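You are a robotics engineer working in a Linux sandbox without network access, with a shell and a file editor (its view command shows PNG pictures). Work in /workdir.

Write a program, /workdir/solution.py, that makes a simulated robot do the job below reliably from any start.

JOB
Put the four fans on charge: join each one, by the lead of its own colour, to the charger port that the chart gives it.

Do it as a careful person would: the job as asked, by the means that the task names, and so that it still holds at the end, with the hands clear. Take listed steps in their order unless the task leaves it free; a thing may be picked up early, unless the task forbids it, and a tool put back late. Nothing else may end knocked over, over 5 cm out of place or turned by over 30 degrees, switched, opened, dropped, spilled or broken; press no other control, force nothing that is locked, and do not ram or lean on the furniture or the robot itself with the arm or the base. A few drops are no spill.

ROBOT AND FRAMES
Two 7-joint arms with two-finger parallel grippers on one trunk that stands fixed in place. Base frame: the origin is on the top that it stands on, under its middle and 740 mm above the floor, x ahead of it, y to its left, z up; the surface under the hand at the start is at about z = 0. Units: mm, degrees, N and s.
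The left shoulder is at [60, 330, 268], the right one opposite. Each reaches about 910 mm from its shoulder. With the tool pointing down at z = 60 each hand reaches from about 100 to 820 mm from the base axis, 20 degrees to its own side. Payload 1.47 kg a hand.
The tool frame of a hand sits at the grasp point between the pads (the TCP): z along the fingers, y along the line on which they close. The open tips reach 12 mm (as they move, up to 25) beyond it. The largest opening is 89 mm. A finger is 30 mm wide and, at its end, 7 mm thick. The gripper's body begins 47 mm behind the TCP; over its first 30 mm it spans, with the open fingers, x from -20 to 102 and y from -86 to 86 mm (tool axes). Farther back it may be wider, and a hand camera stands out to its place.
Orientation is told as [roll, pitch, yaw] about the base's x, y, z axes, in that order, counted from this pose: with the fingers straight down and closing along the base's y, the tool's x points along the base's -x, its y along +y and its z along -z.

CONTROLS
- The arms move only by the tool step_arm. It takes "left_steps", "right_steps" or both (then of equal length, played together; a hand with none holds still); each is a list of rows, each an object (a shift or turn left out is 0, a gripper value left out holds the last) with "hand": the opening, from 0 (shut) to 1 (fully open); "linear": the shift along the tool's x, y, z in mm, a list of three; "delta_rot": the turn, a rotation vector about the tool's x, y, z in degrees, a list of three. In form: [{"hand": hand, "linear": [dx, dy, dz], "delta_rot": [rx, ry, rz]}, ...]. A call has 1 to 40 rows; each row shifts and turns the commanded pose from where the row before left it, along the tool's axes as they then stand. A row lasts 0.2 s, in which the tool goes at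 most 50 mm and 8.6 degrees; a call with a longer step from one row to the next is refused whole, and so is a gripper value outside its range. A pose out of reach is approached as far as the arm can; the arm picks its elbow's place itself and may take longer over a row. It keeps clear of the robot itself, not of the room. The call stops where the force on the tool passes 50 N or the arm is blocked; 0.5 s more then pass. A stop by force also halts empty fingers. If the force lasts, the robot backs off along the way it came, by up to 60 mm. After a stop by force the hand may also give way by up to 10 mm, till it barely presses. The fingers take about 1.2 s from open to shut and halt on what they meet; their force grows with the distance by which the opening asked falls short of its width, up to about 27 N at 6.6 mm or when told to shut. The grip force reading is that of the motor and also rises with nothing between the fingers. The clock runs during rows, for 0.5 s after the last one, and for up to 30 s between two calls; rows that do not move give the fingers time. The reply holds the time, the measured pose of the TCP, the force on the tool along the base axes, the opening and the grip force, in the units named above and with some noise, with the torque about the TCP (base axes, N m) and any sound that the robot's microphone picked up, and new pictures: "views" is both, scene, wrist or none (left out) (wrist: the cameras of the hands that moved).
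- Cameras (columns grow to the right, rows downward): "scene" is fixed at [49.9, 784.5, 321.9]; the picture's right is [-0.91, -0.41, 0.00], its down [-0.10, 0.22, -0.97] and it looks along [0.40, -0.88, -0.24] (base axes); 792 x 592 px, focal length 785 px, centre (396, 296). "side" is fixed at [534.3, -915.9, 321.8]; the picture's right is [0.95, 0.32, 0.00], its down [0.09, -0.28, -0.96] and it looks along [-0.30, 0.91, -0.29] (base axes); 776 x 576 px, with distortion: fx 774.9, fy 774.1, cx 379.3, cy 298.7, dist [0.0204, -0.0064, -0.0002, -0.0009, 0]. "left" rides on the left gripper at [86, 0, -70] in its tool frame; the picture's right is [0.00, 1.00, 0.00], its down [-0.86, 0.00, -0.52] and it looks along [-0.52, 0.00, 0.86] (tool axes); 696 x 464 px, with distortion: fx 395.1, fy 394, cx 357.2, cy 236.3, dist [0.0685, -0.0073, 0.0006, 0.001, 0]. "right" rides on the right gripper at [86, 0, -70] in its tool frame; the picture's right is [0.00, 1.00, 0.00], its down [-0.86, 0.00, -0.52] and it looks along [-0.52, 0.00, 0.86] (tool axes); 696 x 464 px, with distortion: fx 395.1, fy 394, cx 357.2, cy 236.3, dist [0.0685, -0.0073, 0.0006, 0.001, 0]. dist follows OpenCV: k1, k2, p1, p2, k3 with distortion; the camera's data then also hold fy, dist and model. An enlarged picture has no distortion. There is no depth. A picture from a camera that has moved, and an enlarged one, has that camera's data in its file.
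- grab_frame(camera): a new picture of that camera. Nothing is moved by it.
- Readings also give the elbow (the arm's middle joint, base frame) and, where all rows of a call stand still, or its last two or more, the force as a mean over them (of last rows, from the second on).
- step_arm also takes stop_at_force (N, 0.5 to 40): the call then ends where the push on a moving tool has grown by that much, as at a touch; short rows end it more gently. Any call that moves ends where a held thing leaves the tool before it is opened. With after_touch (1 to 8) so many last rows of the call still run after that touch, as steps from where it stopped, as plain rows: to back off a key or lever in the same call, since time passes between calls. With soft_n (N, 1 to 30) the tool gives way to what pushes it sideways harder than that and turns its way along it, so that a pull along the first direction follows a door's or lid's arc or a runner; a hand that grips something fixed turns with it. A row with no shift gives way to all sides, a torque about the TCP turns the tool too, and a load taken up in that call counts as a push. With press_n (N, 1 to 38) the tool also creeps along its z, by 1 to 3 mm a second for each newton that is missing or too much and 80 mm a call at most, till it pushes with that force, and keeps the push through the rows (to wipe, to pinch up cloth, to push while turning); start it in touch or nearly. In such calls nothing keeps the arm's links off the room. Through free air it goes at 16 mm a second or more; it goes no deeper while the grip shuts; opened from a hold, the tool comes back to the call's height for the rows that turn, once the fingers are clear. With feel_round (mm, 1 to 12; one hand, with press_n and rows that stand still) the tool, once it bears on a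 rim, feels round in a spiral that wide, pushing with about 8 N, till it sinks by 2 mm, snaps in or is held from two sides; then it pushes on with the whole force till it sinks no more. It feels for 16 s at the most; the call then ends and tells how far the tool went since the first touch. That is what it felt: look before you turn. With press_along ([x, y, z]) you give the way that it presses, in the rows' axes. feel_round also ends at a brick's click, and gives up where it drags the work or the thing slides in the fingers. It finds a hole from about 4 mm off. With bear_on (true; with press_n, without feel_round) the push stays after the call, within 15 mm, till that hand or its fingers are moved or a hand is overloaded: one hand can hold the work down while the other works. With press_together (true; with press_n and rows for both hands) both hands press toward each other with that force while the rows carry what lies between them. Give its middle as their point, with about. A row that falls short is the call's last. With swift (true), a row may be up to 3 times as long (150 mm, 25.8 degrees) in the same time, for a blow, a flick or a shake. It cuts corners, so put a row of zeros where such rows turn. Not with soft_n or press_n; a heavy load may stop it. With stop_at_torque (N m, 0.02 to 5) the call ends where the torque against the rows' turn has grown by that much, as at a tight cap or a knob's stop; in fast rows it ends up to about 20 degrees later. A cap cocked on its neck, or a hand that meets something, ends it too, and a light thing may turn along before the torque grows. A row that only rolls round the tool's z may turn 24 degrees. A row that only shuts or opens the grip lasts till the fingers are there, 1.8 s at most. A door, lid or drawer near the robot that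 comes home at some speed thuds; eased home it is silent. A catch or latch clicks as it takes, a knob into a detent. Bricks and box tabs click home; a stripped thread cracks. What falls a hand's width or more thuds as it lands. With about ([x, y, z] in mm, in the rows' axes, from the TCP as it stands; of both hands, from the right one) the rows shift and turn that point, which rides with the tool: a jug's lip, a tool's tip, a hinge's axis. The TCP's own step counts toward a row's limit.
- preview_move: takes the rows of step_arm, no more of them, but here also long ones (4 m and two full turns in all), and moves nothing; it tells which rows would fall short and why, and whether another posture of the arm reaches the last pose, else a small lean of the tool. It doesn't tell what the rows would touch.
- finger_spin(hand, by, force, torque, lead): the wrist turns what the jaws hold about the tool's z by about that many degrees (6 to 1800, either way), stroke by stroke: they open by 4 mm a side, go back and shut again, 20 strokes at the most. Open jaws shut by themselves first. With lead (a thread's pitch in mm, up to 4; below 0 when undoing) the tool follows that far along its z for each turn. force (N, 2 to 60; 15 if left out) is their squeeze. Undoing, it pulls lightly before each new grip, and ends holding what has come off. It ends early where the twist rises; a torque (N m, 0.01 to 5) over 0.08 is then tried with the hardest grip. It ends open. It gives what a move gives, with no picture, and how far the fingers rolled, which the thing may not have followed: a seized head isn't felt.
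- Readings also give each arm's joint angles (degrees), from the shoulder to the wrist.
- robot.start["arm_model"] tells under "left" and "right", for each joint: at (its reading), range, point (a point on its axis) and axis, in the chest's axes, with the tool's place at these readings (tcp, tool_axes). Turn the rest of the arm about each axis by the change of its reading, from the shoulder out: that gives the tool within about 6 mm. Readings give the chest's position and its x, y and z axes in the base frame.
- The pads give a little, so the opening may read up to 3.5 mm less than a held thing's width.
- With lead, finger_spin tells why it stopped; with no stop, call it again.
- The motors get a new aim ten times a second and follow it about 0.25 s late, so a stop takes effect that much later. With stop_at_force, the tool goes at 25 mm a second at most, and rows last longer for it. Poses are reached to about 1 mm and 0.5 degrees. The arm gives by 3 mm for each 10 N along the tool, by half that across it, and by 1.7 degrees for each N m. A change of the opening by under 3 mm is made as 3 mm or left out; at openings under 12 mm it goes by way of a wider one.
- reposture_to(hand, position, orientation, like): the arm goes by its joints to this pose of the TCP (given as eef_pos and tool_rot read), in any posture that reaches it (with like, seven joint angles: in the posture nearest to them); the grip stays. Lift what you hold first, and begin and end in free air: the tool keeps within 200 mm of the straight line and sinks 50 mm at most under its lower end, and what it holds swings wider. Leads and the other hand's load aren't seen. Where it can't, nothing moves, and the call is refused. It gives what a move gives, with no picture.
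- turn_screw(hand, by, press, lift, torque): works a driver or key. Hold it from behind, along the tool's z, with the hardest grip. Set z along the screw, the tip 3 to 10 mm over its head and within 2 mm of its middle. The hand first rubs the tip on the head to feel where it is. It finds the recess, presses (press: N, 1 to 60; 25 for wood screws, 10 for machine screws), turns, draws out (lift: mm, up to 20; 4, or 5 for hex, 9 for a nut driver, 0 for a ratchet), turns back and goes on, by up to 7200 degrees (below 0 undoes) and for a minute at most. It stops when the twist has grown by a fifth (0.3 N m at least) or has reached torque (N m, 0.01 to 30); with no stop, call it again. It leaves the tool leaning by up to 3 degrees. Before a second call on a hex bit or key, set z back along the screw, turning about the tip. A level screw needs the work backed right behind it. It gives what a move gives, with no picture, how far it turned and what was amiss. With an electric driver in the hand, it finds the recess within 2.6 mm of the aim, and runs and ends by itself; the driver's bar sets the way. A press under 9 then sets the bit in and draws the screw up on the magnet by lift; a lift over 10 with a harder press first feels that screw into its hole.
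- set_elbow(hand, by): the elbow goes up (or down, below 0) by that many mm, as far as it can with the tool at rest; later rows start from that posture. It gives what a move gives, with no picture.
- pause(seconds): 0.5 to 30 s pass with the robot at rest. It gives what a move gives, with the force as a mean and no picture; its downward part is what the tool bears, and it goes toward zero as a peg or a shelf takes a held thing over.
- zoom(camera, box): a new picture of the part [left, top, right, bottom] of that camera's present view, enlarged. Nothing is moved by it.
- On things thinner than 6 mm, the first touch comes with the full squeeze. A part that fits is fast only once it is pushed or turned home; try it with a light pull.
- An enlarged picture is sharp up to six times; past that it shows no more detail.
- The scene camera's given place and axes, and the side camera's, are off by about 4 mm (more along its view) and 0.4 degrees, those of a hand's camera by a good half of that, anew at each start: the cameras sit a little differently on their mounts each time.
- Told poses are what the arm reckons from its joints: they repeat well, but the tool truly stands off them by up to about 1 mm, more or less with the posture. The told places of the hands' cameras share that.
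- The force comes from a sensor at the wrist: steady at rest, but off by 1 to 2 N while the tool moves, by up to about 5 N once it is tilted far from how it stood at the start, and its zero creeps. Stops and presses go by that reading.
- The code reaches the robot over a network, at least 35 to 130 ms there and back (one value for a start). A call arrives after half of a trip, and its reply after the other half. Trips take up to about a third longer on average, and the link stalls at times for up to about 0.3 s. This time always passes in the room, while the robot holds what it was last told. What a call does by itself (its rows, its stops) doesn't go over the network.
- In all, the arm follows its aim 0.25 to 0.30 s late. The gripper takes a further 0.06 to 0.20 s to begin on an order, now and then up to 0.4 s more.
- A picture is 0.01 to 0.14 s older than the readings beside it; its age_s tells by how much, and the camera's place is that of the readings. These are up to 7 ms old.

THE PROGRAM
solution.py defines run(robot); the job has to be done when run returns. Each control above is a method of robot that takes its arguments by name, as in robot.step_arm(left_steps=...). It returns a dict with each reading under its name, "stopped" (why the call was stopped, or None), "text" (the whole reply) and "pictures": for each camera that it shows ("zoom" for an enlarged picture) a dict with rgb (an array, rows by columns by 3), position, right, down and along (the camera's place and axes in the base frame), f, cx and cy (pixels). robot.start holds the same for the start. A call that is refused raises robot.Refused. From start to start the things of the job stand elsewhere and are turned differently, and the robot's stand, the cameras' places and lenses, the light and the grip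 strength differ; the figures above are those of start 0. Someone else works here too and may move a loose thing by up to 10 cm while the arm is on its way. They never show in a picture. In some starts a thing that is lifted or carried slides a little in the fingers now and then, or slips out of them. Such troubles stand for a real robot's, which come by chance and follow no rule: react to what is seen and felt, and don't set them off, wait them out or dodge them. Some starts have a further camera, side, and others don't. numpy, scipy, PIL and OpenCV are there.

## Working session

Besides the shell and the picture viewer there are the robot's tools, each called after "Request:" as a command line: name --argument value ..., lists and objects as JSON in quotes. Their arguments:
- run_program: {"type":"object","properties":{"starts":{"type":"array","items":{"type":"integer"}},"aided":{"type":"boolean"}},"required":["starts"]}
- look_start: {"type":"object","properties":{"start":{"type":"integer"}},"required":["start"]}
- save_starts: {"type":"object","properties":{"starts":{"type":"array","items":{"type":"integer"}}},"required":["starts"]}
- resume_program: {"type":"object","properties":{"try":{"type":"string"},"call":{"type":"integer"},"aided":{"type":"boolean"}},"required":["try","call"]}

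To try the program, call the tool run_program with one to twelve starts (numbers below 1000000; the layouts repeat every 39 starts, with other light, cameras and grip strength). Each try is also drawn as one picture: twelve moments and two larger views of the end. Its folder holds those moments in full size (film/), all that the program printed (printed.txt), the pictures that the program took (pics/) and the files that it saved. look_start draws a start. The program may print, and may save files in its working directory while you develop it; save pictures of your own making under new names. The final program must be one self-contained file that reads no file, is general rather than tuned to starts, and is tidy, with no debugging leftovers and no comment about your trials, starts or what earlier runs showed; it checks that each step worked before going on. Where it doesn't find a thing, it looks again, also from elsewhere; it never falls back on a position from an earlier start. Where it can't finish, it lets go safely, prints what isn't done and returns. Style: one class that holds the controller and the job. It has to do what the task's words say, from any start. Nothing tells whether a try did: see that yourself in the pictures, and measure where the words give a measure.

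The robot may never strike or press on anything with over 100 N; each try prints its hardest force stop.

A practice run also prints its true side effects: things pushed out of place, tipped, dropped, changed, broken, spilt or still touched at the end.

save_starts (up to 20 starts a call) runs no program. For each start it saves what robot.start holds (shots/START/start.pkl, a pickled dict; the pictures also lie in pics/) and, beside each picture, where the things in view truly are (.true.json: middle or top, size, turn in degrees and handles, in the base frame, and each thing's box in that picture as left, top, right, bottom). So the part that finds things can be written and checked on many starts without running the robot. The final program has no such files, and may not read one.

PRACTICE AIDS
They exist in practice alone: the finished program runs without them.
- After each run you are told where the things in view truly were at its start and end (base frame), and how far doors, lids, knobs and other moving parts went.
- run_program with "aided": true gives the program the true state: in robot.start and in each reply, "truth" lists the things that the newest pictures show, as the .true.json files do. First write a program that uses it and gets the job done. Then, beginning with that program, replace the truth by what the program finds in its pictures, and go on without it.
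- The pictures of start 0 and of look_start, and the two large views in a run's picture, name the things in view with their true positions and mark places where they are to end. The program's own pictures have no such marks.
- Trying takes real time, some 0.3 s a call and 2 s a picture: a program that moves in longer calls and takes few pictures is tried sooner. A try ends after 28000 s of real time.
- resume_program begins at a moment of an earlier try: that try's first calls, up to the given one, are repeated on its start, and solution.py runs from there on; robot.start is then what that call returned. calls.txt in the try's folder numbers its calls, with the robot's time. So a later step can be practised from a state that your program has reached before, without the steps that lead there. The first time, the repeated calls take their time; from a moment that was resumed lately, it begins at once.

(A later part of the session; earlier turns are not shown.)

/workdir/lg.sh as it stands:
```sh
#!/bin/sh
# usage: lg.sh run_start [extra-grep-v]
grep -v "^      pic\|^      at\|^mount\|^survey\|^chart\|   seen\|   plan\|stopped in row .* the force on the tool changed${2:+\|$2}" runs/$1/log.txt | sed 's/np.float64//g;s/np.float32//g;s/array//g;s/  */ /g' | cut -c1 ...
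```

```bash
cd /workdir; head -c 29000 src/d_job.py
```

```text
    # -----------------------------------------------------------------------------------------
    # Getting to know the bench

    def calibrate(self, hand):
        """Finds the camera's colour cast and its true place on the hand."""
        images = [self.lens[hand].rgb]
        for x, y in ((330, 400), (250, 480), (330, 250)):
            view = self.look_at(hand, np.array([x, SIDE[hand] * y, 0.0]), 450)
            if view is None:
                continue
            images.append(view.rgb)
            told = changed(self.in_tool(hand, view), rgb=np.max(images, 0))
            lens = fitted_lens(told)
            if lens is not None:
                self.lens[hand], self.mount[hand] = lens, compose(inverted(told), lens)
                self.gains[hand] = white_balance(images)
                log("mount", hand, self.mount[hand].place, np.degrees(turn_between(np.eye(3), self.mount[hand].axes)), self.gains[hand])  # DEBUG
                return
        raise Setback(f"the {hand} camera's place could not be checked")

    def survey(self, colours, charger):
        """Finds the fans of these colours and, if asked, the charger; so it knows each plug's socket."""
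        colours = list(colours)
        for x, y in ((440, 90), (440, -90), (330, 90), (330, -90), (500, 220), (500, -220), (380, 280), (380, -280)):
            view = self.look_at(hand_near((x, y)), np.array([x, y, 0.0]), 500, slant=np.radians(20))
            if view is None:
                continue
            if charger and (ports := find_ports(view)):
                self.ports, charger = ports, False
            found = {colour: fan for colour in colours if (fan := find_fan(view, colour))}
            self.fans.update(found)
            colours = [colour for colour in colours if colour not in found]
            log("survey", x, y, self.ports and self.ports[0].place, {c: (f.place, np.degrees(heading_of(f.axes[:, 0])).round(1)) for c, f in found.items()})  # DEBUG
            if not colours and not charger:
                break
        else:
            raise Setback("the charger and the four fans were not all found")
        self.chart = self.chart or self.find_chart()
        for colour, fan in self.fans.items():
            self.sockets[colour, "small"] = fan
            self.sockets[colour, "large"] = changed(self.ports[self.chart.ports[colour] - 1], colour=colour)
        self.furniture = furniture_solids(self.fans.values(), self.ports, self.chart)

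    def find_chart(self):
        """Reads the chart that stands behind the fans."""
        middle = np.mean([fan.place for fan in self.fans.values()], 0) * [1, 1, 0]
        heading = heading_of(sum(fan.axes[:, 0] for fan in self.fans.values()))
        for back, aside, slant in ((135, 0, 58), (135, 90, 50), (135, -90, 50), (220, 0, 58), (135, 0, 40)):
            foot = middle + upright(heading) @ [back, aside, 0]
            view = self.look_at(hand_near(foot), foot - chart_axes(heading)[:, 1] * 190, 440, [heading], np.radians(slant))
            chart = view and read_chart(view, foot, heading)
            log("chart", chart)  # DEBUG
            if chart:
                return chart
        raise Setback("the chart could not be read")

    def loose_plugs(self, view, key, middle, half):
        """The plugs of the key's colour that lie in plain view on the bench."""
        kinds = [kind for colour, kind in (key, other_end(key)) if (colour, kind) not in self.seated]
        return [plug for plug in find_plugs(view, key[0], kinds, middle, half)
                if distance_to(self.obstacles(), at_height(view, body_middle(plug), np.arange(5.0, 80, 8)[:, None])).min() > 1]

    def search(self, key):
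        """Looks over the bench from one place after another until it sees the plug; or None."""
        colour, kind = key
        side = np.sign(self.fans[colour].place[1] - np.mean([fan.place[1] for fan in self.fans.values()]))
        spots = [(x, y * sign) for sign in (side, -side)
                 for x, y in ((330, 330), (190, 170), (190, 480), (520, 400), (330, 90))]
        if key in self.last_seen:
            x, y, _ = self.last_seen[key]
            spots[:0] = [(max(x + ahead, 190), y + aside) for ahead, aside in ((60, 0), (120, 90), (120, -90))]
        doubtful = []
        for x, y in spots:
            view = self.look_at(hand_near((x, y)), np.array([x, y, 0.0]), 400, np.radians([0, 25, -25]), np.radians(8))
            if view is None:
                continue
            plugs = self.loose_plugs(view, key, seen_middle(view, 0), (380, 400))
            for plug in plugs: log("   seen", plug.colour, plug.kind, plug.flat, plug.place, np.degrees(heading_of(plug.axes[:, 0])), plug.all)  # DEBUG
            others = [plug for plug in plugs if plug.kind != kind and plug.support > 0.75]
            if others:
                self.last_seen[other_end(key)] = others[0].place
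            told_apart = others or other_end(key) in self.seated
            plug = max((plug for plug in plugs if plug.kind == kind and (plug.flat or told_apart)),
                       key=lambda plug: plug.support, default=None)
            if plug and (plug.support > 0.75 or any(np.linalg.norm(plug.place - place) < 6 for place in doubtful)):
                self.last_seen[key] = plug.place
                self.other_leads = other_lead_points(view, colour)
                return plug
            doubtful += [plug.place] if plug else []
        return None

    def pieces_of_lead(self, key):
        """Places where the plug's lead can be pinched, near the plug and away from other leads."""
        end = self.last_seen.setdefault(key, self.sockets[key].place)
        middle = np.array([max(end[0] + 80, 200), end[1], 0.0])
        views = [self.look_at(hand_near(end), middle + shift, 400, np.radians([0, 25, -25]), np.radians(8))
                 for shift in ([0, 0, 0], [80, 0, 0], [30, 100 * SIDE[other_hand(hand_near(end))], 0])]
        views = [view for view in views if view]
        points = lead_points(views, key[0], middle, self.fans[key[0]]) if len(views) > 1 else []
        if len(points) < 20:
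            return []
        self.other_leads = other_lead_points(views[0], key[0])
        pieces = [piece for piece in cord_pieces(points, end) if 20 < piece.along < 260 and not self.went_wrong(piece)]
        log("   pieces", len(points), end, [(body_middle(p).round(), round(p.along), round(np.degrees(heading_of(p.axes[:, 0])))) for p in pieces])  # DEBUG
        return sorted(pieces, key=lambda piece: abs(piece.along - 45) + 12 * max(14 - self.apart_from_leads(body_middle(piece)), 0))

    def apart_from_leads(self, points):
        return cKDTree(self.other_leads[:, :2]).query(points[..., :2])[0]

    def went_wrong(self, thing):
        """Whether an earlier attempt at a thing in this place came to nothing."""
        return any(np.linalg.norm(body_middle(thing) - place) < 8 for place in self.mishaps)

    # -----------------------------------------------------------------------------------------
    # Picking up and laying down

    def seat_postures(self, hand, socket, held, alone=False):
        """Postures from which the held plug can go straight down into the socket."""
        return joined(self.postures(hand, raised(tool, SOCKET_HOVER), held.across + 9, SOCKET_HOVER, alone)
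                      for tool in seated_tools(socket, held))

    def pick_plans(self, thing, socket):
        """Hands, grips and postures that pick the thing and can take it to the socket, if any; best first."""
        options = []
        for hand in HANDS:
            for rank, grip in enumerate(seating_grips(thing) if socket else carrying_grips(thing)):
                picks, costs = self.postures(hand, raised(compose(thing, grip), PICK_HOVER),
                                             thing.across + 8, PICK_HOVER, alone=True)
                costs += (0.25 if socket else 0.1) * rank + max(0, -SIDE[hand] * thing.place[1]) / 200
                onward = [None] * len(picks)
                if socket and len(picks):
                    seats, seat_costs = self.seat_postures(hand, socket, changed(thing, **vars(inverted(grip))), True)
                    if not len(seats):
                        continue
                    further = seat_costs + self.effort(picks[:, None], seats)
                    costs, onward = costs + further.min(1), seats[further.argmin(1)]
                options += [(costs[i], hand, grip, picks[i], onward[i]) for i in np.argsort(costs)[:6]]
        for cost, hand, grip, pick, seat in sorted(options, key=lambda option: option[0])[:40]:
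            if seat is None or self.route(hand, pick, seat, thing.across, alone=True):
                log("   plan", hand, np.degrees(grip.tilt), cost, np.degrees(pick).round(), seat is not None and np.degrees(seat).round())  # DEBUG
                yield hand, grip, pick

    def look_again(self, hand, key, plug):
        """The plug as it lies now, seen from close by."""
        self.rest()
        view = self.close_up(hand, body_middle(plug), 36)
        fits = [fit_lying(view, plug)] + self.loose_plugs(view, key, body_middle(plug), (50, 50))
        seen = fit_askew(view, max((fit for fit in fits if fit.kind == plug.kind), key=lambda fit: fit.support))
        log("   close", seen.kind, seen.flat, seen.place, np.degrees(heading_of(seen.axes[:, 0])), np.degrees(seen.axes[2, 0]), seen.support)  # DEBUG
        if seen.support < 0.72:
            self.mishaps.append(body_middle(plug))
            raise Setback("it did not lie where it had been seen")
        self.last_seen[key] = seen.place
        return seen

    def hover_over(self, key, thing, socket):
        """Brings a hand over the thing; tells the hand, its grip, and the thing as it lies now."""
        for _ in range(3):
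            for hand, grip, posture in islice(self.pick_plans(thing, socket), 6):
                self.go_home(other_hand(hand))
                self.set_opening(hand, thing.across + 18)
                if self.travel(hand, posture[None], np.zeros(1)):
                    break
            else:
                raise Awkward("no hand can take it where it lies")
            planned, thing = thing, thing if thing.along else self.look_again(hand, key, thing)
            if (thing.flat == planned.flat and np.linalg.norm(thing.place - planned.place) < 5
                    and thing.axes[:, 0] @ planned.axes[:, 0] > 0.995):
                return hand, grip, thing
        raise Awkward("it did not lie still")

    def straddle(self, hand, grasp, opening):
        """Lowers the open fingers until they touch; tells how far they stay above the grasp."""
        self.set_opening(hand, opening)
        self.settle(hand, raised(grasp, 18))
        if not self.glide(hand, raised(grasp, 5), step=4, stop_at_force=6):
            self.glide(hand, raised(grasp, -5), step=1, stop_at_force=4)
        miss = self.pose(hand).place - grasp.place
        log("   touch", miss, self.force(hand))  # DEBUG
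        return miss[2] if np.linalg.norm(miss[:2]) < 3 else np.inf

    def make_room(self, hand):
        """Spreads the fingers while they bear on whatever lies beside a plug, and so drags it away."""
        now = self.pose(hand)
        widths = [width for width in self.opening(hand) + np.arange(4, 40, 4)
                  if self.hand_room(now.place, now.axes, width) > 0]
        if widths and self.state["stopped"]:
            self.act("step_arm", **{f"{hand}_steps": [{"hand": width / FULL_OPENING, "linear": [0, 0, 0]} for width in widths]},
                     press_n=4, press_along=(-UP @ now.axes).tolist())
        log("   spread", self.pose(hand).place - now.place, self.opening(hand), self.force(hand))  # DEBUG

    def take(self, key, thing, socket=None):
        """Pinches a plug or a piece of its lead and lifts it; with a socket, so that it can go in."""
        for allowed in (5.0,) if thing.along else (1.5, 4.0):
            hand, grip, thing = self.hover_over(key, thing, socket)
            hover, posture, grasp = self.pose(hand), self.joints(hand), compose(thing, grip)
            roomy = thing.along and self.hand_room(grasp.place, grasp.axes, 24) > 0
            if self.straddle(hand, grasp, 24 if roomy else thing.across + 8) < allowed:
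                break
            self.picture(hand)  # DEBUG
            self.make_room(hand)
            self.glide(hand, hover, step=15)
        else:
            raise Awkward("something lay in the fingers' way")
        self.lift(hand, 1.5)
        self.set_opening(hand, 0)
        log("   shut", self.pose(hand).place - grasp.place, self.force(hand), self.opening(hand))  # DEBUG
        if not thing.across - 2.3 < self.opening(hand) < thing.across + 1.5:
            self.picture(hand)  # DEBUG
            self.set_opening(hand, thing.across + 10)
            self.glide(hand, hover, step=15)
            raise Awkward("the fingers did not close on it")
        place = self.in_tool(hand, thing).place * [1, 0, 1]
        self.held = changed(thing, key=key, hand=hand, place=place, axes=grip.axes.T, posture=posture)
        self.lift(hand, PICK_HOVER if socket else 22, step=20)

    def check_hold(self):
        """Measures anew how far along and to the side the plug sits in the fingers."""
        hand = self.held.hand
        guess = compose(self.pose(hand), self.held)
        view = self.close_up(hand, body_middle(guess), 28)
        fit = fit_plug(view, guess, [5, 2, 0.05, 0.002, 0.002, 0.005], [6, 3, 1.5, 0.8, 0.6])
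        t = self.truth.get(f"{guess.kind} {guess.colour} plug")  # DEBUG
        log("   tight", compose(inverted(guess), fit).place, fit.support, t and (compose(inverted(fit), Record(place=np.array(t["centre"]), axes=np.eye(3))).place, t["tilt"]))  # DEBUG
        if fit.support > 0.55:
            self.held = self.in_tool(hand, fit)

    def free_spots(self):
        """Where to move the hand so that the plug comes to lie well, with the plug there; the best first.

        A plug that is drawn by its lead trails straight behind the hand.
        """
        held, anchor, now = self.held, self.anchor(self.held.key), self.pose(self.held.hand)
        xs, ys = grid((210, 540), 30)
        middles = np.stack([xs + 340, ys, 0 * xs], -1).reshape(-1, 3)
        spots = []
        for heading in np.radians(np.arange(0, 360, 20)):
            plug = lying_plug(*held.key, held.flat, np.zeros(3), heading)
            tools = [compose(plug, grip) for grip in seating_grips(plug)[::2]]
            room = np.minimum(np.max([self.hand_room(middles + tool.place + UP * 3, tool.axes, 30) for tool in tools], 0),
                              distance_to(self.obstacles(), middles + plug.place) - 20)
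            if held.along:
                rest = changed(now, place=-level(heading) * (held.along - BODY_LENGTH / 2))
                trail = (self.last_seen[held.key] - middles) * [1, 1, 0]
                usable = trail @ level(heading) > np.maximum(0.95 * np.linalg.norm(trail, axis=1), 40)
            else:
                rest = compose(plug, inverted(held))
                usable = self.hand_room(middles + rest.place, rest.axes, held.across + 9) > 0
            places = (middles + rest.place) * [1, 1, 0] + UP * now.place[2]
            natural = level(np.pi)
            if anchor is not None:
                reach = max(SLACK_REACH - held.along, np.linalg.norm(now.place - anchor))
                usable &= np.linalg.norm(places - anchor, axis=1) < reach
                natural = unit((middles - anchor) * [1, 1, 0])
            costs = (np.linalg.norm(places - now.place, axis=1) / 250 - 0.7 * natural @ level(heading)
                     + 0.3 * np.linalg.norm(turn_between(now.axes, rest.axes)) + np.maximum(40 - room, 0) / 25
                     + np.maximum(35 - self.apart_from_leads(middles), 0) / 20 + self.random.uniform(0, 0.3, len(room)))
            spots += [(costs[i], changed(rest, place=places[i]), changed(plug, place=plug.place + middles[i]))
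                      for i in np.flatnonzero(usable & (room > 5))]
        spots = [spot[1:] for spot in sorted(spots, key=lambda spot: spot[0])[:400]]
        return list(compress(spots, self.in_straight_reach(held.hand, [tool for tool, _ in spots]))) if spots else []

    def best_spot(self):
        """The hand's pose and the plug's at the best free spot from which it could go to its socket, or None."""
        spots, unfit = self.free_spots(), []
        for tool, plug in spots:
            if len(unfit) < 14 and not any(np.linalg.norm(plug.place - other.place) < 65
                                           and plug.axes[:, 0] @ other.axes[:, 0] > 0.9 for other in unfit):
                if any(self.pick_plans(plug, self.sockets[self.held.key])):
                    return tool, plug
                unfit.append(plug)
        log("   no good spot", len(spots))  # DEBUG
        return spots[0] if spots else None

    def lay_down(self):
        """Moves what is held, low over the bench, to a free spot and lets it go there."""
        held, hand = self.held, self.held.hand
        spot = self.best_spot()
        if spot is None:
            self.lift(hand, 50)
            spot = self.best_spot()
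        if spot:
            tool, plug = spot
            log("   lay", plug.place, np.degrees(heading_of(plug.axes[:, 0])), tool.place)  # DEBUG
            self.glide(hand, tool, step=5, stop_at_force=5)
            self.last_seen[held.key] = plug.place
            log("   laid", self.pose(hand).place - tool.place, self.force(hand))  # DEBUG
        now = self.pose(hand)
        drops = np.arange(0.0, 400, 3)
        blocked = self.hand_room(now.place - np.outer(drops, UP), now.axes, held.across + 9) < 0
        self.glide(hand, raised(now, -min(drops[blocked].min(initial=400), now.place[2])), step=3, stop_at_force=4)
        self.lift(hand, 1.5)
        self.let_go(0, PICK_HOVER)

    def let_go(self, back, up):
        """Opens the fingers, draws them back along themselves and lifts the hand."""
        held, self.held = self.held, None
        self.set_opening(held.hand, held.across + 9)
        withdrawn = shifted(self.pose(held.hand), [0, 0, -back])
        self.glide(held.hand, withdrawn, step=15)
        self.glide(held.hand, raised(withdrawn, up), step=25)

    # -----------------------------------------------------------------------------------------
    # Putting a plug in

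    def over(self, socket, height, offset=0.0):
        """The tool's pose that has the held plug so high over its home, turned as it is now.

        The offset lies along the camera's depth.
        """
        axes, held = self.pose(self.held.hand).axes, shifted(self.held, [0, 0, -offset])
        return raised(max(seated_tools(socket, held), key=lambda tool: np.trace(axes.T @ tool.axes)), height)

    def locate(self, socket):
        """The socket where the lines of sight to its slot meet, or None."""
        hand, sights, found = self.held.hand, [], socket
        for height, aside in ((SOCKET_HOVER, 0), (40, 0), (75, 25), (75, -25)):
            self.glide(hand, shifted(self.over(found, height), [0, aside, 0]), still=2)
            reach = 4 if any(sight.support > 0.85 for sight in sights) else 12
            view = self.close_up(hand, found.place, reach + 12)
            slot = find_slot(view, found, reach)
            log("   slot", slot and (slot.place, np.degrees(heading_of(slot.axes[:, 0])).round(1), slot.contrast.round(2), slot.support.round(2)))  # DEBUG
            if slot:
                sights.append(changed(slot, ray=unit(slot.place - view.place)))
                best = max(sights, key=lambda sight: sight.support)
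                sights = [sight for sight in sights if np.linalg.norm(sight.place - best.place) < 3]
                found = changed(slot if slot.support > 0.85 else found, place=meeting_point(sights, socket.place))
            if sum(sight.support for sight in sights) > 1.65:
                break
        log("   socket", found.place)  # DEBUG
        return found if sights else None

    def brush(self, socket):
        """Sweeps the plug's nose crosswise just over the slot, to clear a lead that lies on it."""
        hand, skim = self.held.hand, self.over(socket, PLUGS[socket.kind].nose + 1.5)
        for way in ([7, 8, 0], [7, -8, 0]):
            start, end = (changed(skim, place=skim.place + sign * socket.axes @ way) for sign in (1, -1))
            self.glide(hand, raised(start, 10))
            if not self.glide(hand, start, step=2, stop_at_force=3):
                self.glide(hand, end, step=3, stop_at_force=4)
            self.lift(hand, 10)

    def feed(self, depth, unloaded):
        """Moves the held plug down by so much while giving way sideways; tells the push on it then."""
        hand, now = self.held.hand, self.pose(self.held.hand)
        give = np.clip(0.2 * (self.force(hand) - unloaded), -0.7, 0.7)
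        self.glide(hand, changed(now, place=now.place + [give[0], give[1], -depth]), still=2)
        log("      feed", depth, self.pose(hand).place - self.aim.place, self.force(hand) - unloaded, "SNAP" * self.heard("snap"))  # DEBUG
        return (self.force(hand) - unloaded)[2]

    def push(self, socket, offset, height):
        """Feels from this height over the rim whether the nose enters, and if so pushes it home.

        A socket yields under the nose and its rim does not. Tells whether the plug snapped in, and
        how high over the rim it first met something.
        """
        hand, rim = self.held.hand, self.over(socket, PLUGS[socket.kind].nose, offset)
        self.aim = self.over(socket, 0)  # DEBUG
        self.settle(hand, raised(rim, height))
        unloaded, pushes, heights, snapped = self.force(hand), [0.0], [height], False
        log("   push", offset, self.pose(hand).place - self.aim.place)  # DEBUG

        def height_at(push):
            return np.interp(push, np.maximum.accumulate(pushes), heights)

        while not snapped and pushes[-1] < SEATING_FORCE and heights[-1] > -15 and len(pushes) < 45:
            firm = max(pushes) > PROBING_FORCE
            if firm and height_at(2.0) - height_at(PROBING_FORCE) < 1.0:
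                break
            pushes.append(self.feed(2.0 if firm or heights[-1] > 3 and max(pushes) < 1 else 1.0, unloaded))
            heights.append(self.pose(hand).place[2] - rim.place[2])
            snapped = self.heard("snap")
        push = pushes[-1]
        for _ in range(20):
            if push < 1.5 and (snapped or self.pose(hand).place[2] > rim.place[2] + max(height_at(2.0), 0) + 1):
                break
            push = self.feed(-np.clip(0.3 * push, 1.0 if snapped else 2.0, 4.0), unloaded)
        log("   pushed", offset, snapped, height_at(2.0), height_at(2.0) - height_at(PROBING_FORCE), max(pushes), heights[-1], self.pose(hand).place - self.aim.place)  # DEBUG
        return snapped, height_at(2.0)

    def seat(self, socket):
        """Feels for the slot around where it was seen; tells whether the plug snapped in."""
        hand, height, brushes = self.held.hand, 6.0, 2
        offsets = [self.depth_error[hand] + probe for probe in PROBES]
        self.glide(hand, self.over(socket, 24, offsets[0]), step=15)
        while offsets:
            snapped, met = self.push(socket, offsets[0], height)
            if snapped:
                found = (self.pose(hand).place - self.over(socket, 0).place) @ compose(self.pose(hand), self.held).axes[:, 2]
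                self.depth_error[hand] += 0.6 * np.clip(found - self.depth_error[hand], -2, 2)
                log("   depth", found, self.depth_error)  # DEBUG
                return True
            if met > 2.2 and brushes:
                self.picture(hand)  # DEBUG
                self.brush(socket)
                brushes -= 1
            else:
                height = max(met, 0) + 2
                offsets.pop(0)
        self.picture(hand)  # DEBUG
        return False

    def insert(self, key):
        """Takes the held plug to its socket, pushes it home and lets go."""
        hand = self.held.hand
        self.check_hold()
        if not self.travel(hand, *self.seat_postures(hand, self.sockets[key], self.held)):
            raise Setback("its socket could not be reached")
        socket = self.locate(self.sockets[key])
        if socket is None:
            self.put_back()
            self.survey([key[0]] if key[1] == "small" else [], charger=key[1] == "large")
            raise Setback("its socket was not where it had been")
        self.check_hold()
        if not self.seat(socket):
            raise Setback("it did not snap in")
        self.sockets[key] = socket
        self.seated.add(key)
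        self.let_go(55, 65)

    def put_back(self):
        """Takes the held plug back to where it was picked, and lays it down near there."""
        hand = self.held.hand
        self.lift(hand, max(170 - self.pose(hand).place[2], 0))
        self.travel(hand, self.held.posture[None], np.zeros(1))
        self.lay_down()

    # -----------------------------------------------------------------------------------------
    # The job

    def bring_out(self, key, plug):
        """Lays a plug that lies awkwardly or out of sight elsewhere, taking it by any grip or by its lead."""
        def things():
            if plug and not self.went_wrong(plug):
                yield plug
            yield from self.pieces_of_lead(key)

        for thing in things():
            self.mishaps.append(body_middle(thing))
            with suppress(Awkward):
                self.take(key, thing)
                return self.lay_down()

    def connect(self, key):
        """Makes one attempt to put the plug into its socket."""
        plug = self.search(key)
        try:
            if plug is None or self.went_wrong(plug):
                raise Awkward("it was not found" if plug is None else "it could not be taken")
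            self.take(key, plug, self.sockets[key])
        except Awkward as why:
            log("   awkward", why)  # DEBUG
            self.bring_out(key, plug)
            raise
        self.insert(key)

    def inspect(self):
        """Looks at the sockets, and counts a plug as loose again if its slot is bare."""
        self.popped = False
        middle = np.mean([socket.place for socket in self.sockets.values()], 0)
        for aside in (60, -60):
            point = middle + [70, aside, 0]
            hand = hand_near(point)
            if self.look_at(hand, point, 420, slant=np.radians(20)) is None:
                continue
            for key in sorted(self.seated):
                view = self.close_up(hand, self.sockets[key].place, 30)
                slot = find_slot(view, self.sockets[key], 4)
                log("   inspect", key, slot and (slot.contrast, slot.support))  # DEBUG
                if slot and slot.support > 0.85:
                    self.seated.remove(key)

    def connect_all(self, setbacks):
        """Joins lead after lead, those of the inner fans first and each at its fan first; a stubborn plug has to wait."""
        middle = np.mean([fan.place for fan in self.fans.values()], 0)
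        off_middle = {colour: np.linalg.norm(fan.place - middle) for colour, fan in self.fans.items()}
        while True:
            keys = [key for key in self.sockets if key not in self.seated and len(setbacks[key]) < MOST_ATTEMPTS]
            if not keys:
                return
            key = min(keys, key=lambda key: (len(setbacks[key]) // 3, off_middle[key[0]], key[1] == "large"))
            log("==", key, self.calls, self.state["time"], time.process_time())  # DEBUG
            try:
                self.connect(key)
                setbacks[key].append("it came out again")
            except Setback as why:
                log("SETBACK", key, why)  # DEBUG
                setbacks[key].append(str(why))
                with suppress(Setback):
                    if self.held:
                        self.put_back()
            if self.popped or len(self.seated) == len(self.sockets):
                self.inspect()

    def run(self):
        setbacks = {(colour, kind): [] for colour in COLOURS for kind in PLUGS}
        try:
            for hand in HANDS:
                self.calibrate(hand)
            self.survey(COLOURS, charger=True)
            self.connect_all(setbacks)
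        except Setback as why:
            print(f"Stopped: {why}.")
        except TimeoutError:  # DEBUG
            return print("TIMEOUT", [(c[0] + k[0], (c, k) in self.seated, [w[:18] for w in r]) for (c, k), r in setbacks.items() if len(r) > 1 or (c, k) not in self.seated])  # DEBUG
        for hand in HANDS:
            self.go_home(hand)
        for (colour, kind), reasons in setbacks.items():
            if (colour, kind) not in self.seated:
                print(f"Not done: the {kind} {colour} plug is not in its socket; {(reasons or ['it was not tried'])[-1]}.")
        if len(self.seated) == len(setbacks):
       
```

```bash
cd /workdir; tail -c +29001 src/d_job.py
```

```text
     print("All four fans are on charge.")
        print([(c[0] + k[0], r[:-1]) for (c, k), r in setbacks.items() if len(r) > 1])  # DEBUG


def run(robot):
    FanCharging(robot).run()
```

```bash
cd /workdir; ls runs | tail -12; ./lg.sh 016_start8 "feed" | head -150
```

```text
015_start6
015_start8
016_start0
016_start1
016_start11
016_start16
016_start2
016_start21
016_start23
016_start3
016_start6
016_start8
== ('yellow', 'small') 25 37.8 12.28
 close small True [ 171.57 -258.48 4.5 ] -152.37 0.0 1.0
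 touch [ 0.01 0.03 -0.87] [ 0.2 -0.1 1.2]
 shut [-0.09 0.23 0.43] [-0.2 -0.2 0.8] 13.2
 tight [ 0.39 0.38 -0.02] 0.72 (([-15.72, -0.92, 0.08]), 90)
 slot (([ 432.32, -103.33, 42.2 ]), (0.3), (0.98), (1.0))
 slot (([ 432.07, -103.33, 42.2 ]), (0.2), (0.94), (1.0))
 socket [ 432.51 -103.33 41.94]
 tight [ 0.03 -0.32 -0.03] 0.58 (([-16.36, -0.42, -0.18]), 0)
 push 0.0 [-0.58 -0.09 12.33]
 # 65 step_arm ['heard: snap'] None
 pushed 0.0 True 0.46 1.67 12.7 -6.77 [-1.68 -0.39 0.13]
 depth 1.68 {'left': 0.0, 'right': (1.0094734846066724)}
== ('yellow', 'large') 69 95.4 19.1
 close large True [ 174.77 -213.24 4.5 ] -137.63 0.0 1.0
 touch [-0. -0.14 -0.58] [-0.1 -0.1 1. ]
 shut [-0. -0.04 1.32] [ 0.2 -0.1 0.1] 16.8
 tight [-0.23 -0.6 -0.02] 0.74 (([-14.14, 0.51, 0.11]), 90)
 slot (([ 272.49, -139.6 , 30. ]), (-0.1), (0.69), (1.0))
 slot (([ 274.66, -139.93, 30. ]), (-0.1), (0.68), (0.96))
 socket [ 271.15 -139.75 31.28]
 tight [ 0.25 0.39 -0. ] 0.72 (([-13.09, 0.36, 0.75]), 6)
 push 0.0 [-0.21 0.13 14.28]
 pushed 0.0 False -0.44 0.2 9.1 -0.72 [-0.71 0.63 11.48]
 push 1.2 [-1.21 0.03 11.08]
 pushed 1.2 False -0.16 0.15 9.0 -0.32 [-1.51 0.23 11.78]
 push -1.2 [ 0.39 -0.37 11.18]
 pushed -1.2 False -0.32 0.12 7.6 -0.52 [ 0.79 0.33 10.58]
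 push 2.4 [-2.71 -0.07 11.48]
 pushed 2.4 False -0.87 0.14 8.1 -1.02 [-3.11 1.63 10.38]
 push -2.4 [ 1.89 0.93 10.88]
 # 163 step_arm ['heard: snap'] None
 pushed -2.4 True -1.32 1.72 15.7 -10.02 [ 1.69 -0.07 -0.82]
 depth -1.69 {'left': (-1.016168321958098), 'right': (1.0094734846066724)}
== ('teal', 'small') 169 215.8 24.91
 close small True [241. 150.43 4.5 ] 164.12 0.0 1.0
 touch [-0.14 -0.2 -0.78] [-0.4 0.2 0.9]
 shut [-0.34 0.4 0.62] [-0.7 0.5 0.6] 12.8
 tight [ 0.14 -0.09 -0.02] 0.65 (([-16.13, 0.4 , 0.63]), 90)
 slot (([432.76, 3.24, 42.2 ]), (0.7), (0.96), (1.0))
 slot (([434.68, 3.23, 42.2 ]), (0.5), (0.11), (0.79))
 socket [431.75 3.18 43.18]
 tight [ 1.75 -0.01 -0.02] 0.74 (([-14.73, -0.21, 0.25]), 4)
 push -1.02 [-0.08 0.18 12.22]
 # 215 step_arm ['heard: snap'] None
 pushed -1.02 True 0.5 1.9 14.5 -7.28 [-0.88 0.08 -0.38]
 depth 0.88 {'left': (0.1208540265890321), 'right': (1.0094734846066724)}
== ('teal', 'large') 221 288.2 33.26
 close large True [254.34 196.78 4.5 ] 159.09 0.0 1.0
 touch [ 0.45 -0.05 -0.88] [-0.3 0.1 0.8]
 shut [0.15 0.05 0.42] [-0.5 0.4 0.3] 16.8
 tight [ 0.39 0.17 -0.04] 0.63 (([-14.57, -0.38, 0.02]), 90)
 slot (([269.97, 40.33, 30. ]), (-0.2), (0.78), (1.0))
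 slot (([268.36, 40.38, 30. ]), (-0.3), (0.4), (0.93))
 socket [270.97 40.38 30.97]
 tight [-1.32 0.97 -0.03] 0.63 (([-13.43, -0.96, -0.02]), 2)
 push 0.12 [ 0.38 -0.16 15.04]
 # 265 step_arm ['heard: snap'] None
 pushed 0.12 True -0.71 1.84 14.0 -8.86 [0.88 0.04 0.24]
 depth 0.88 {'left': (0.5766971556756084), 'right': (1.0094734846066724)}
== ('pink', 'small') 270 352.9 39.21
 close small True [151.76 319.57 4.5 ] 151.91 0.0 1.0
 touch [ 0.19 -0.22 -0.71] [-0.6 0.1 1.2]
 shut [ 0.19 -0.02 0.49] [-0.8 0.5 0.4] 12.8
 tight [ 0.28 0.22 -0.02] 0.45 (([-16.02, -0.82, 0.05]), 90)
 refused left [265. 232. 189.] [110. 2. -66. 132. -16. 101. 60.] it found no way there; nothing moved
 slot (([432.45, 109.16, 42.2 ]), (-0.2), (0.98), (1.0))
 slot (([433.47, 109.15, 42.2 ]), (-0.1), (0.97), (1.0))
 socket [431.65 109.15 43.32]
 tight [ 0.17 -0.35 -0.01] 0.42 (([-14.69, 0.5 , -0.22]), 1)
 push 0.58 [-0.9 0.61 12.48]
 # 313 step_arm ['heard: snap'] None
 pushed 0.58 True 0.39 1.66 10.9 -5.12 [-1.7 0.41 1.78]
 depth 1.71 {'left': (1.2560659887069285), 'right': (1.0094734846066724)}
== ('pink', 'large') 317 427.2 47.69
 close large True [191.55 372.26 4.5 ] 134.79 0.0 1.0
 touch [ 0.99 -0.04 -0.81] [-0.5 0.7 1.1]
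 shut [0.89 0.06 0.39] [-0.6 0.6 0.5] 16.8
 tight [ 0.57 0.46 -0.01] 0.69 (([-15.09, -0.54, 0.29]), 90)
 slot (([272.41, 4.44, 30. ]), (-0.2), (0.71), (1.0))
 slot (([273.23, 4.11, 30. ]), (-0.2), (0.68), (1.0))
 socket [271.77 4.28 30.91]
 tight [-1.28 -0.91 0.01] 0.63 (([-13.8 , -0.23, 0.38]), 1)
 push 1.26 [-1.14 -0.01 14.73]
 # 363 step_arm ['heard: snap'] None
 pushed 1.26 True -1.31 1.77 13.5 -9.37 [-0.44 0.09 -0.17]
 depth 0.44 {'left': (0.7688624595266298), 'right': (1.0094734846066724)}
== ('blue', 'small') 368 489.3 55.02
 close small True [ 333.98 -458.65 4.5 ] -154.14 0.0 1.0
 touch [-0.17 0.09 -0.81] [-0.4 -0.3 1.8]
 shut [-0.37 0.19 0.09] [-0.7 -0.6 1.3] 13.2
 tight [ 0.85 0.4 -0.01] 0.51 (([-15.88, 0.15, 0.41]), 90)
 slot None
 slot (([ 432.28, -209.51, 42.2 ]), (0.1), (0.23), (0.63))
 slot (([ 432.05, -209.51, 42.2 ]), (-0.1), (0.65), (0.68))
 slot (([ 432.09, -209.49, 42.14]), (0.6), (0.61), (0.64))
 socket [ 432.06 -209.5 42.13]
 tight [ 1.13 -0.8 0. ] 0.6 (([-16.67, 0.26, 0.29]), 0)
 push 1.01 [ 1.25 0.19 12.51]
 pushed 1.01 False 1.65 0.31 7.2 1.11 [ 0.95 0.99 10.81]
 push 2.21 [ 2.75 -0.31 9.51]
 pushed 2.21 False 2.39 1.04 33.4 -1.79 [ 1.25 -4.81 11.61]
 push 2.21 [ 2.15 -0.11 9.51]
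 pushed 2.21 False -2.07 0.12 8.8 -2.19 [ 1.25 -0.51 8.61]
 push -0.19 [-0.65 0.69 8.21]
 pushed -0.19 False -1.67 1.52 33.5 -6.19 [-0.85 -0.01 7.51]
 push 3.41 [3.65 0.19 8.51]
 pushed 3.41 False -5.56 0.23 8.8 -5.79 [1.25 0.19 7.81]
 push -1.39 [-0.65 -0.31 7.91]
 pushed -1.39 False -1.91 1.47 31.9 -5.89 [-1.45 -1.21 9.11]
 push 4.61 [ 4.35 -0.01 8.21]
 pushed 4.61 False -1.77 -0.15 8.7 -1.69 [ 3.95 -0.21 8.11]
 push -2.59 [-2.65 -0.81 8.81]
 pushed -2.59 False -1.83 1.51 32.5 -6.99 [-1.65 -0.31 9.41]
SETBACK ('blue', 'small') it did not snap in
 # 569 reposture_to ['heard: pop'] None
 lay [ 386.84 -484.79 4.5 ] -160.0 [ 417.01 -474.81 98.7 ]
 laid [-0.91 -0.29 -3.8 ] [-1. 0. 0.4]
 inspect ('pink', 'large') None
 inspect ('pink', 'small') None
 inspect ('teal', 'large') None
 inspect ('teal', 'small') None
 inspect ('yellow', 'large') None
 inspect ('yellow', 'small') None
 inspect ('pink', 'large') None
 inspect ('pink', 'small') None
 inspect ('teal', 'large') None
 inspect ('teal', 'small') None
 inspect ('yellow', 'large') None
 inspect ('yellow', 'small') None
== ('blue', 'small') 600 787.9 86.02
 close small False [ 398.35 -510.28 4.27] -157.8 -4.44 0.63
SETBACK ('blue', 'small') it did not lie where it had been seen
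== ('blue', 'small') 609 807.0 94.28
 awkward it could not be taken
 pieces 5922 [ 388.16 -482.24 4.5 ] [(([ 416., -475., 8.]), 31, -157), (([ 437., -474., 7.]), 45, 166), (([ 438., -487., 2.]), 69, 46), (([ 424., -497., 2.]), 84, 26), (([ 410., -503., 3.]),
 touch [-0.41 0.01 -4.51] [-0.7 0.3 1. ]
 shut [ 0.39 0.21 -2.61] [-0.5 0.1 1.4] 0.0
 # 646 step_arm [] stopped in row 8 (right hand): the force on the tool passed its limit at 78 N (the readings are from after the stop); the commanded pose is now the me
 # 647 step_arm [] stopped in row 3 (right hand): the force on the tool passed its limit at 68 N (the readings are from after the stop); the commanded pose is now the me
 # 648 step_arm [] stopped in row 4 (right hand): the force on the tool passed its limit at 72 N (the readings are from after the stop); the commanded pose is now the me
 touch [ 8.9 -9.3 40.18] [-1.8 1.1 3.2]
 spread [ 0. 0. -2.7] 60.8 [-1.4 0.3 1.3]
 # 658 step_arm [] stopped in row 8 (right hand): the force on the tool passed its limit at 63 N (the readings are from after the stop); the commanded pose is now the me
 # 659 step_arm [] stopped in row 5 (right hand): the force on the tool passed its limit at 63 N (the readings are from after the stop); the commanded pose is now the me
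 # 660 step_arm [] stopped in row 5 (right hand): the force on the tool passed its limit at 64 N (the readings are from after the stop); the commanded pose is now the me
 touch [ 8.69 -4.57 42.26] [-0.6 -0.3 4.7]
 spread [-1.1 0.7 -3.1] 61.2 [-0.7 0.7 0.3]
 touch [-0.66 -0.2 -4.88] [-1.2 0. 0.5]
 shut [-0.36 -0.1 -3.28] [-0.9 0.7 0.5] 0.0
```

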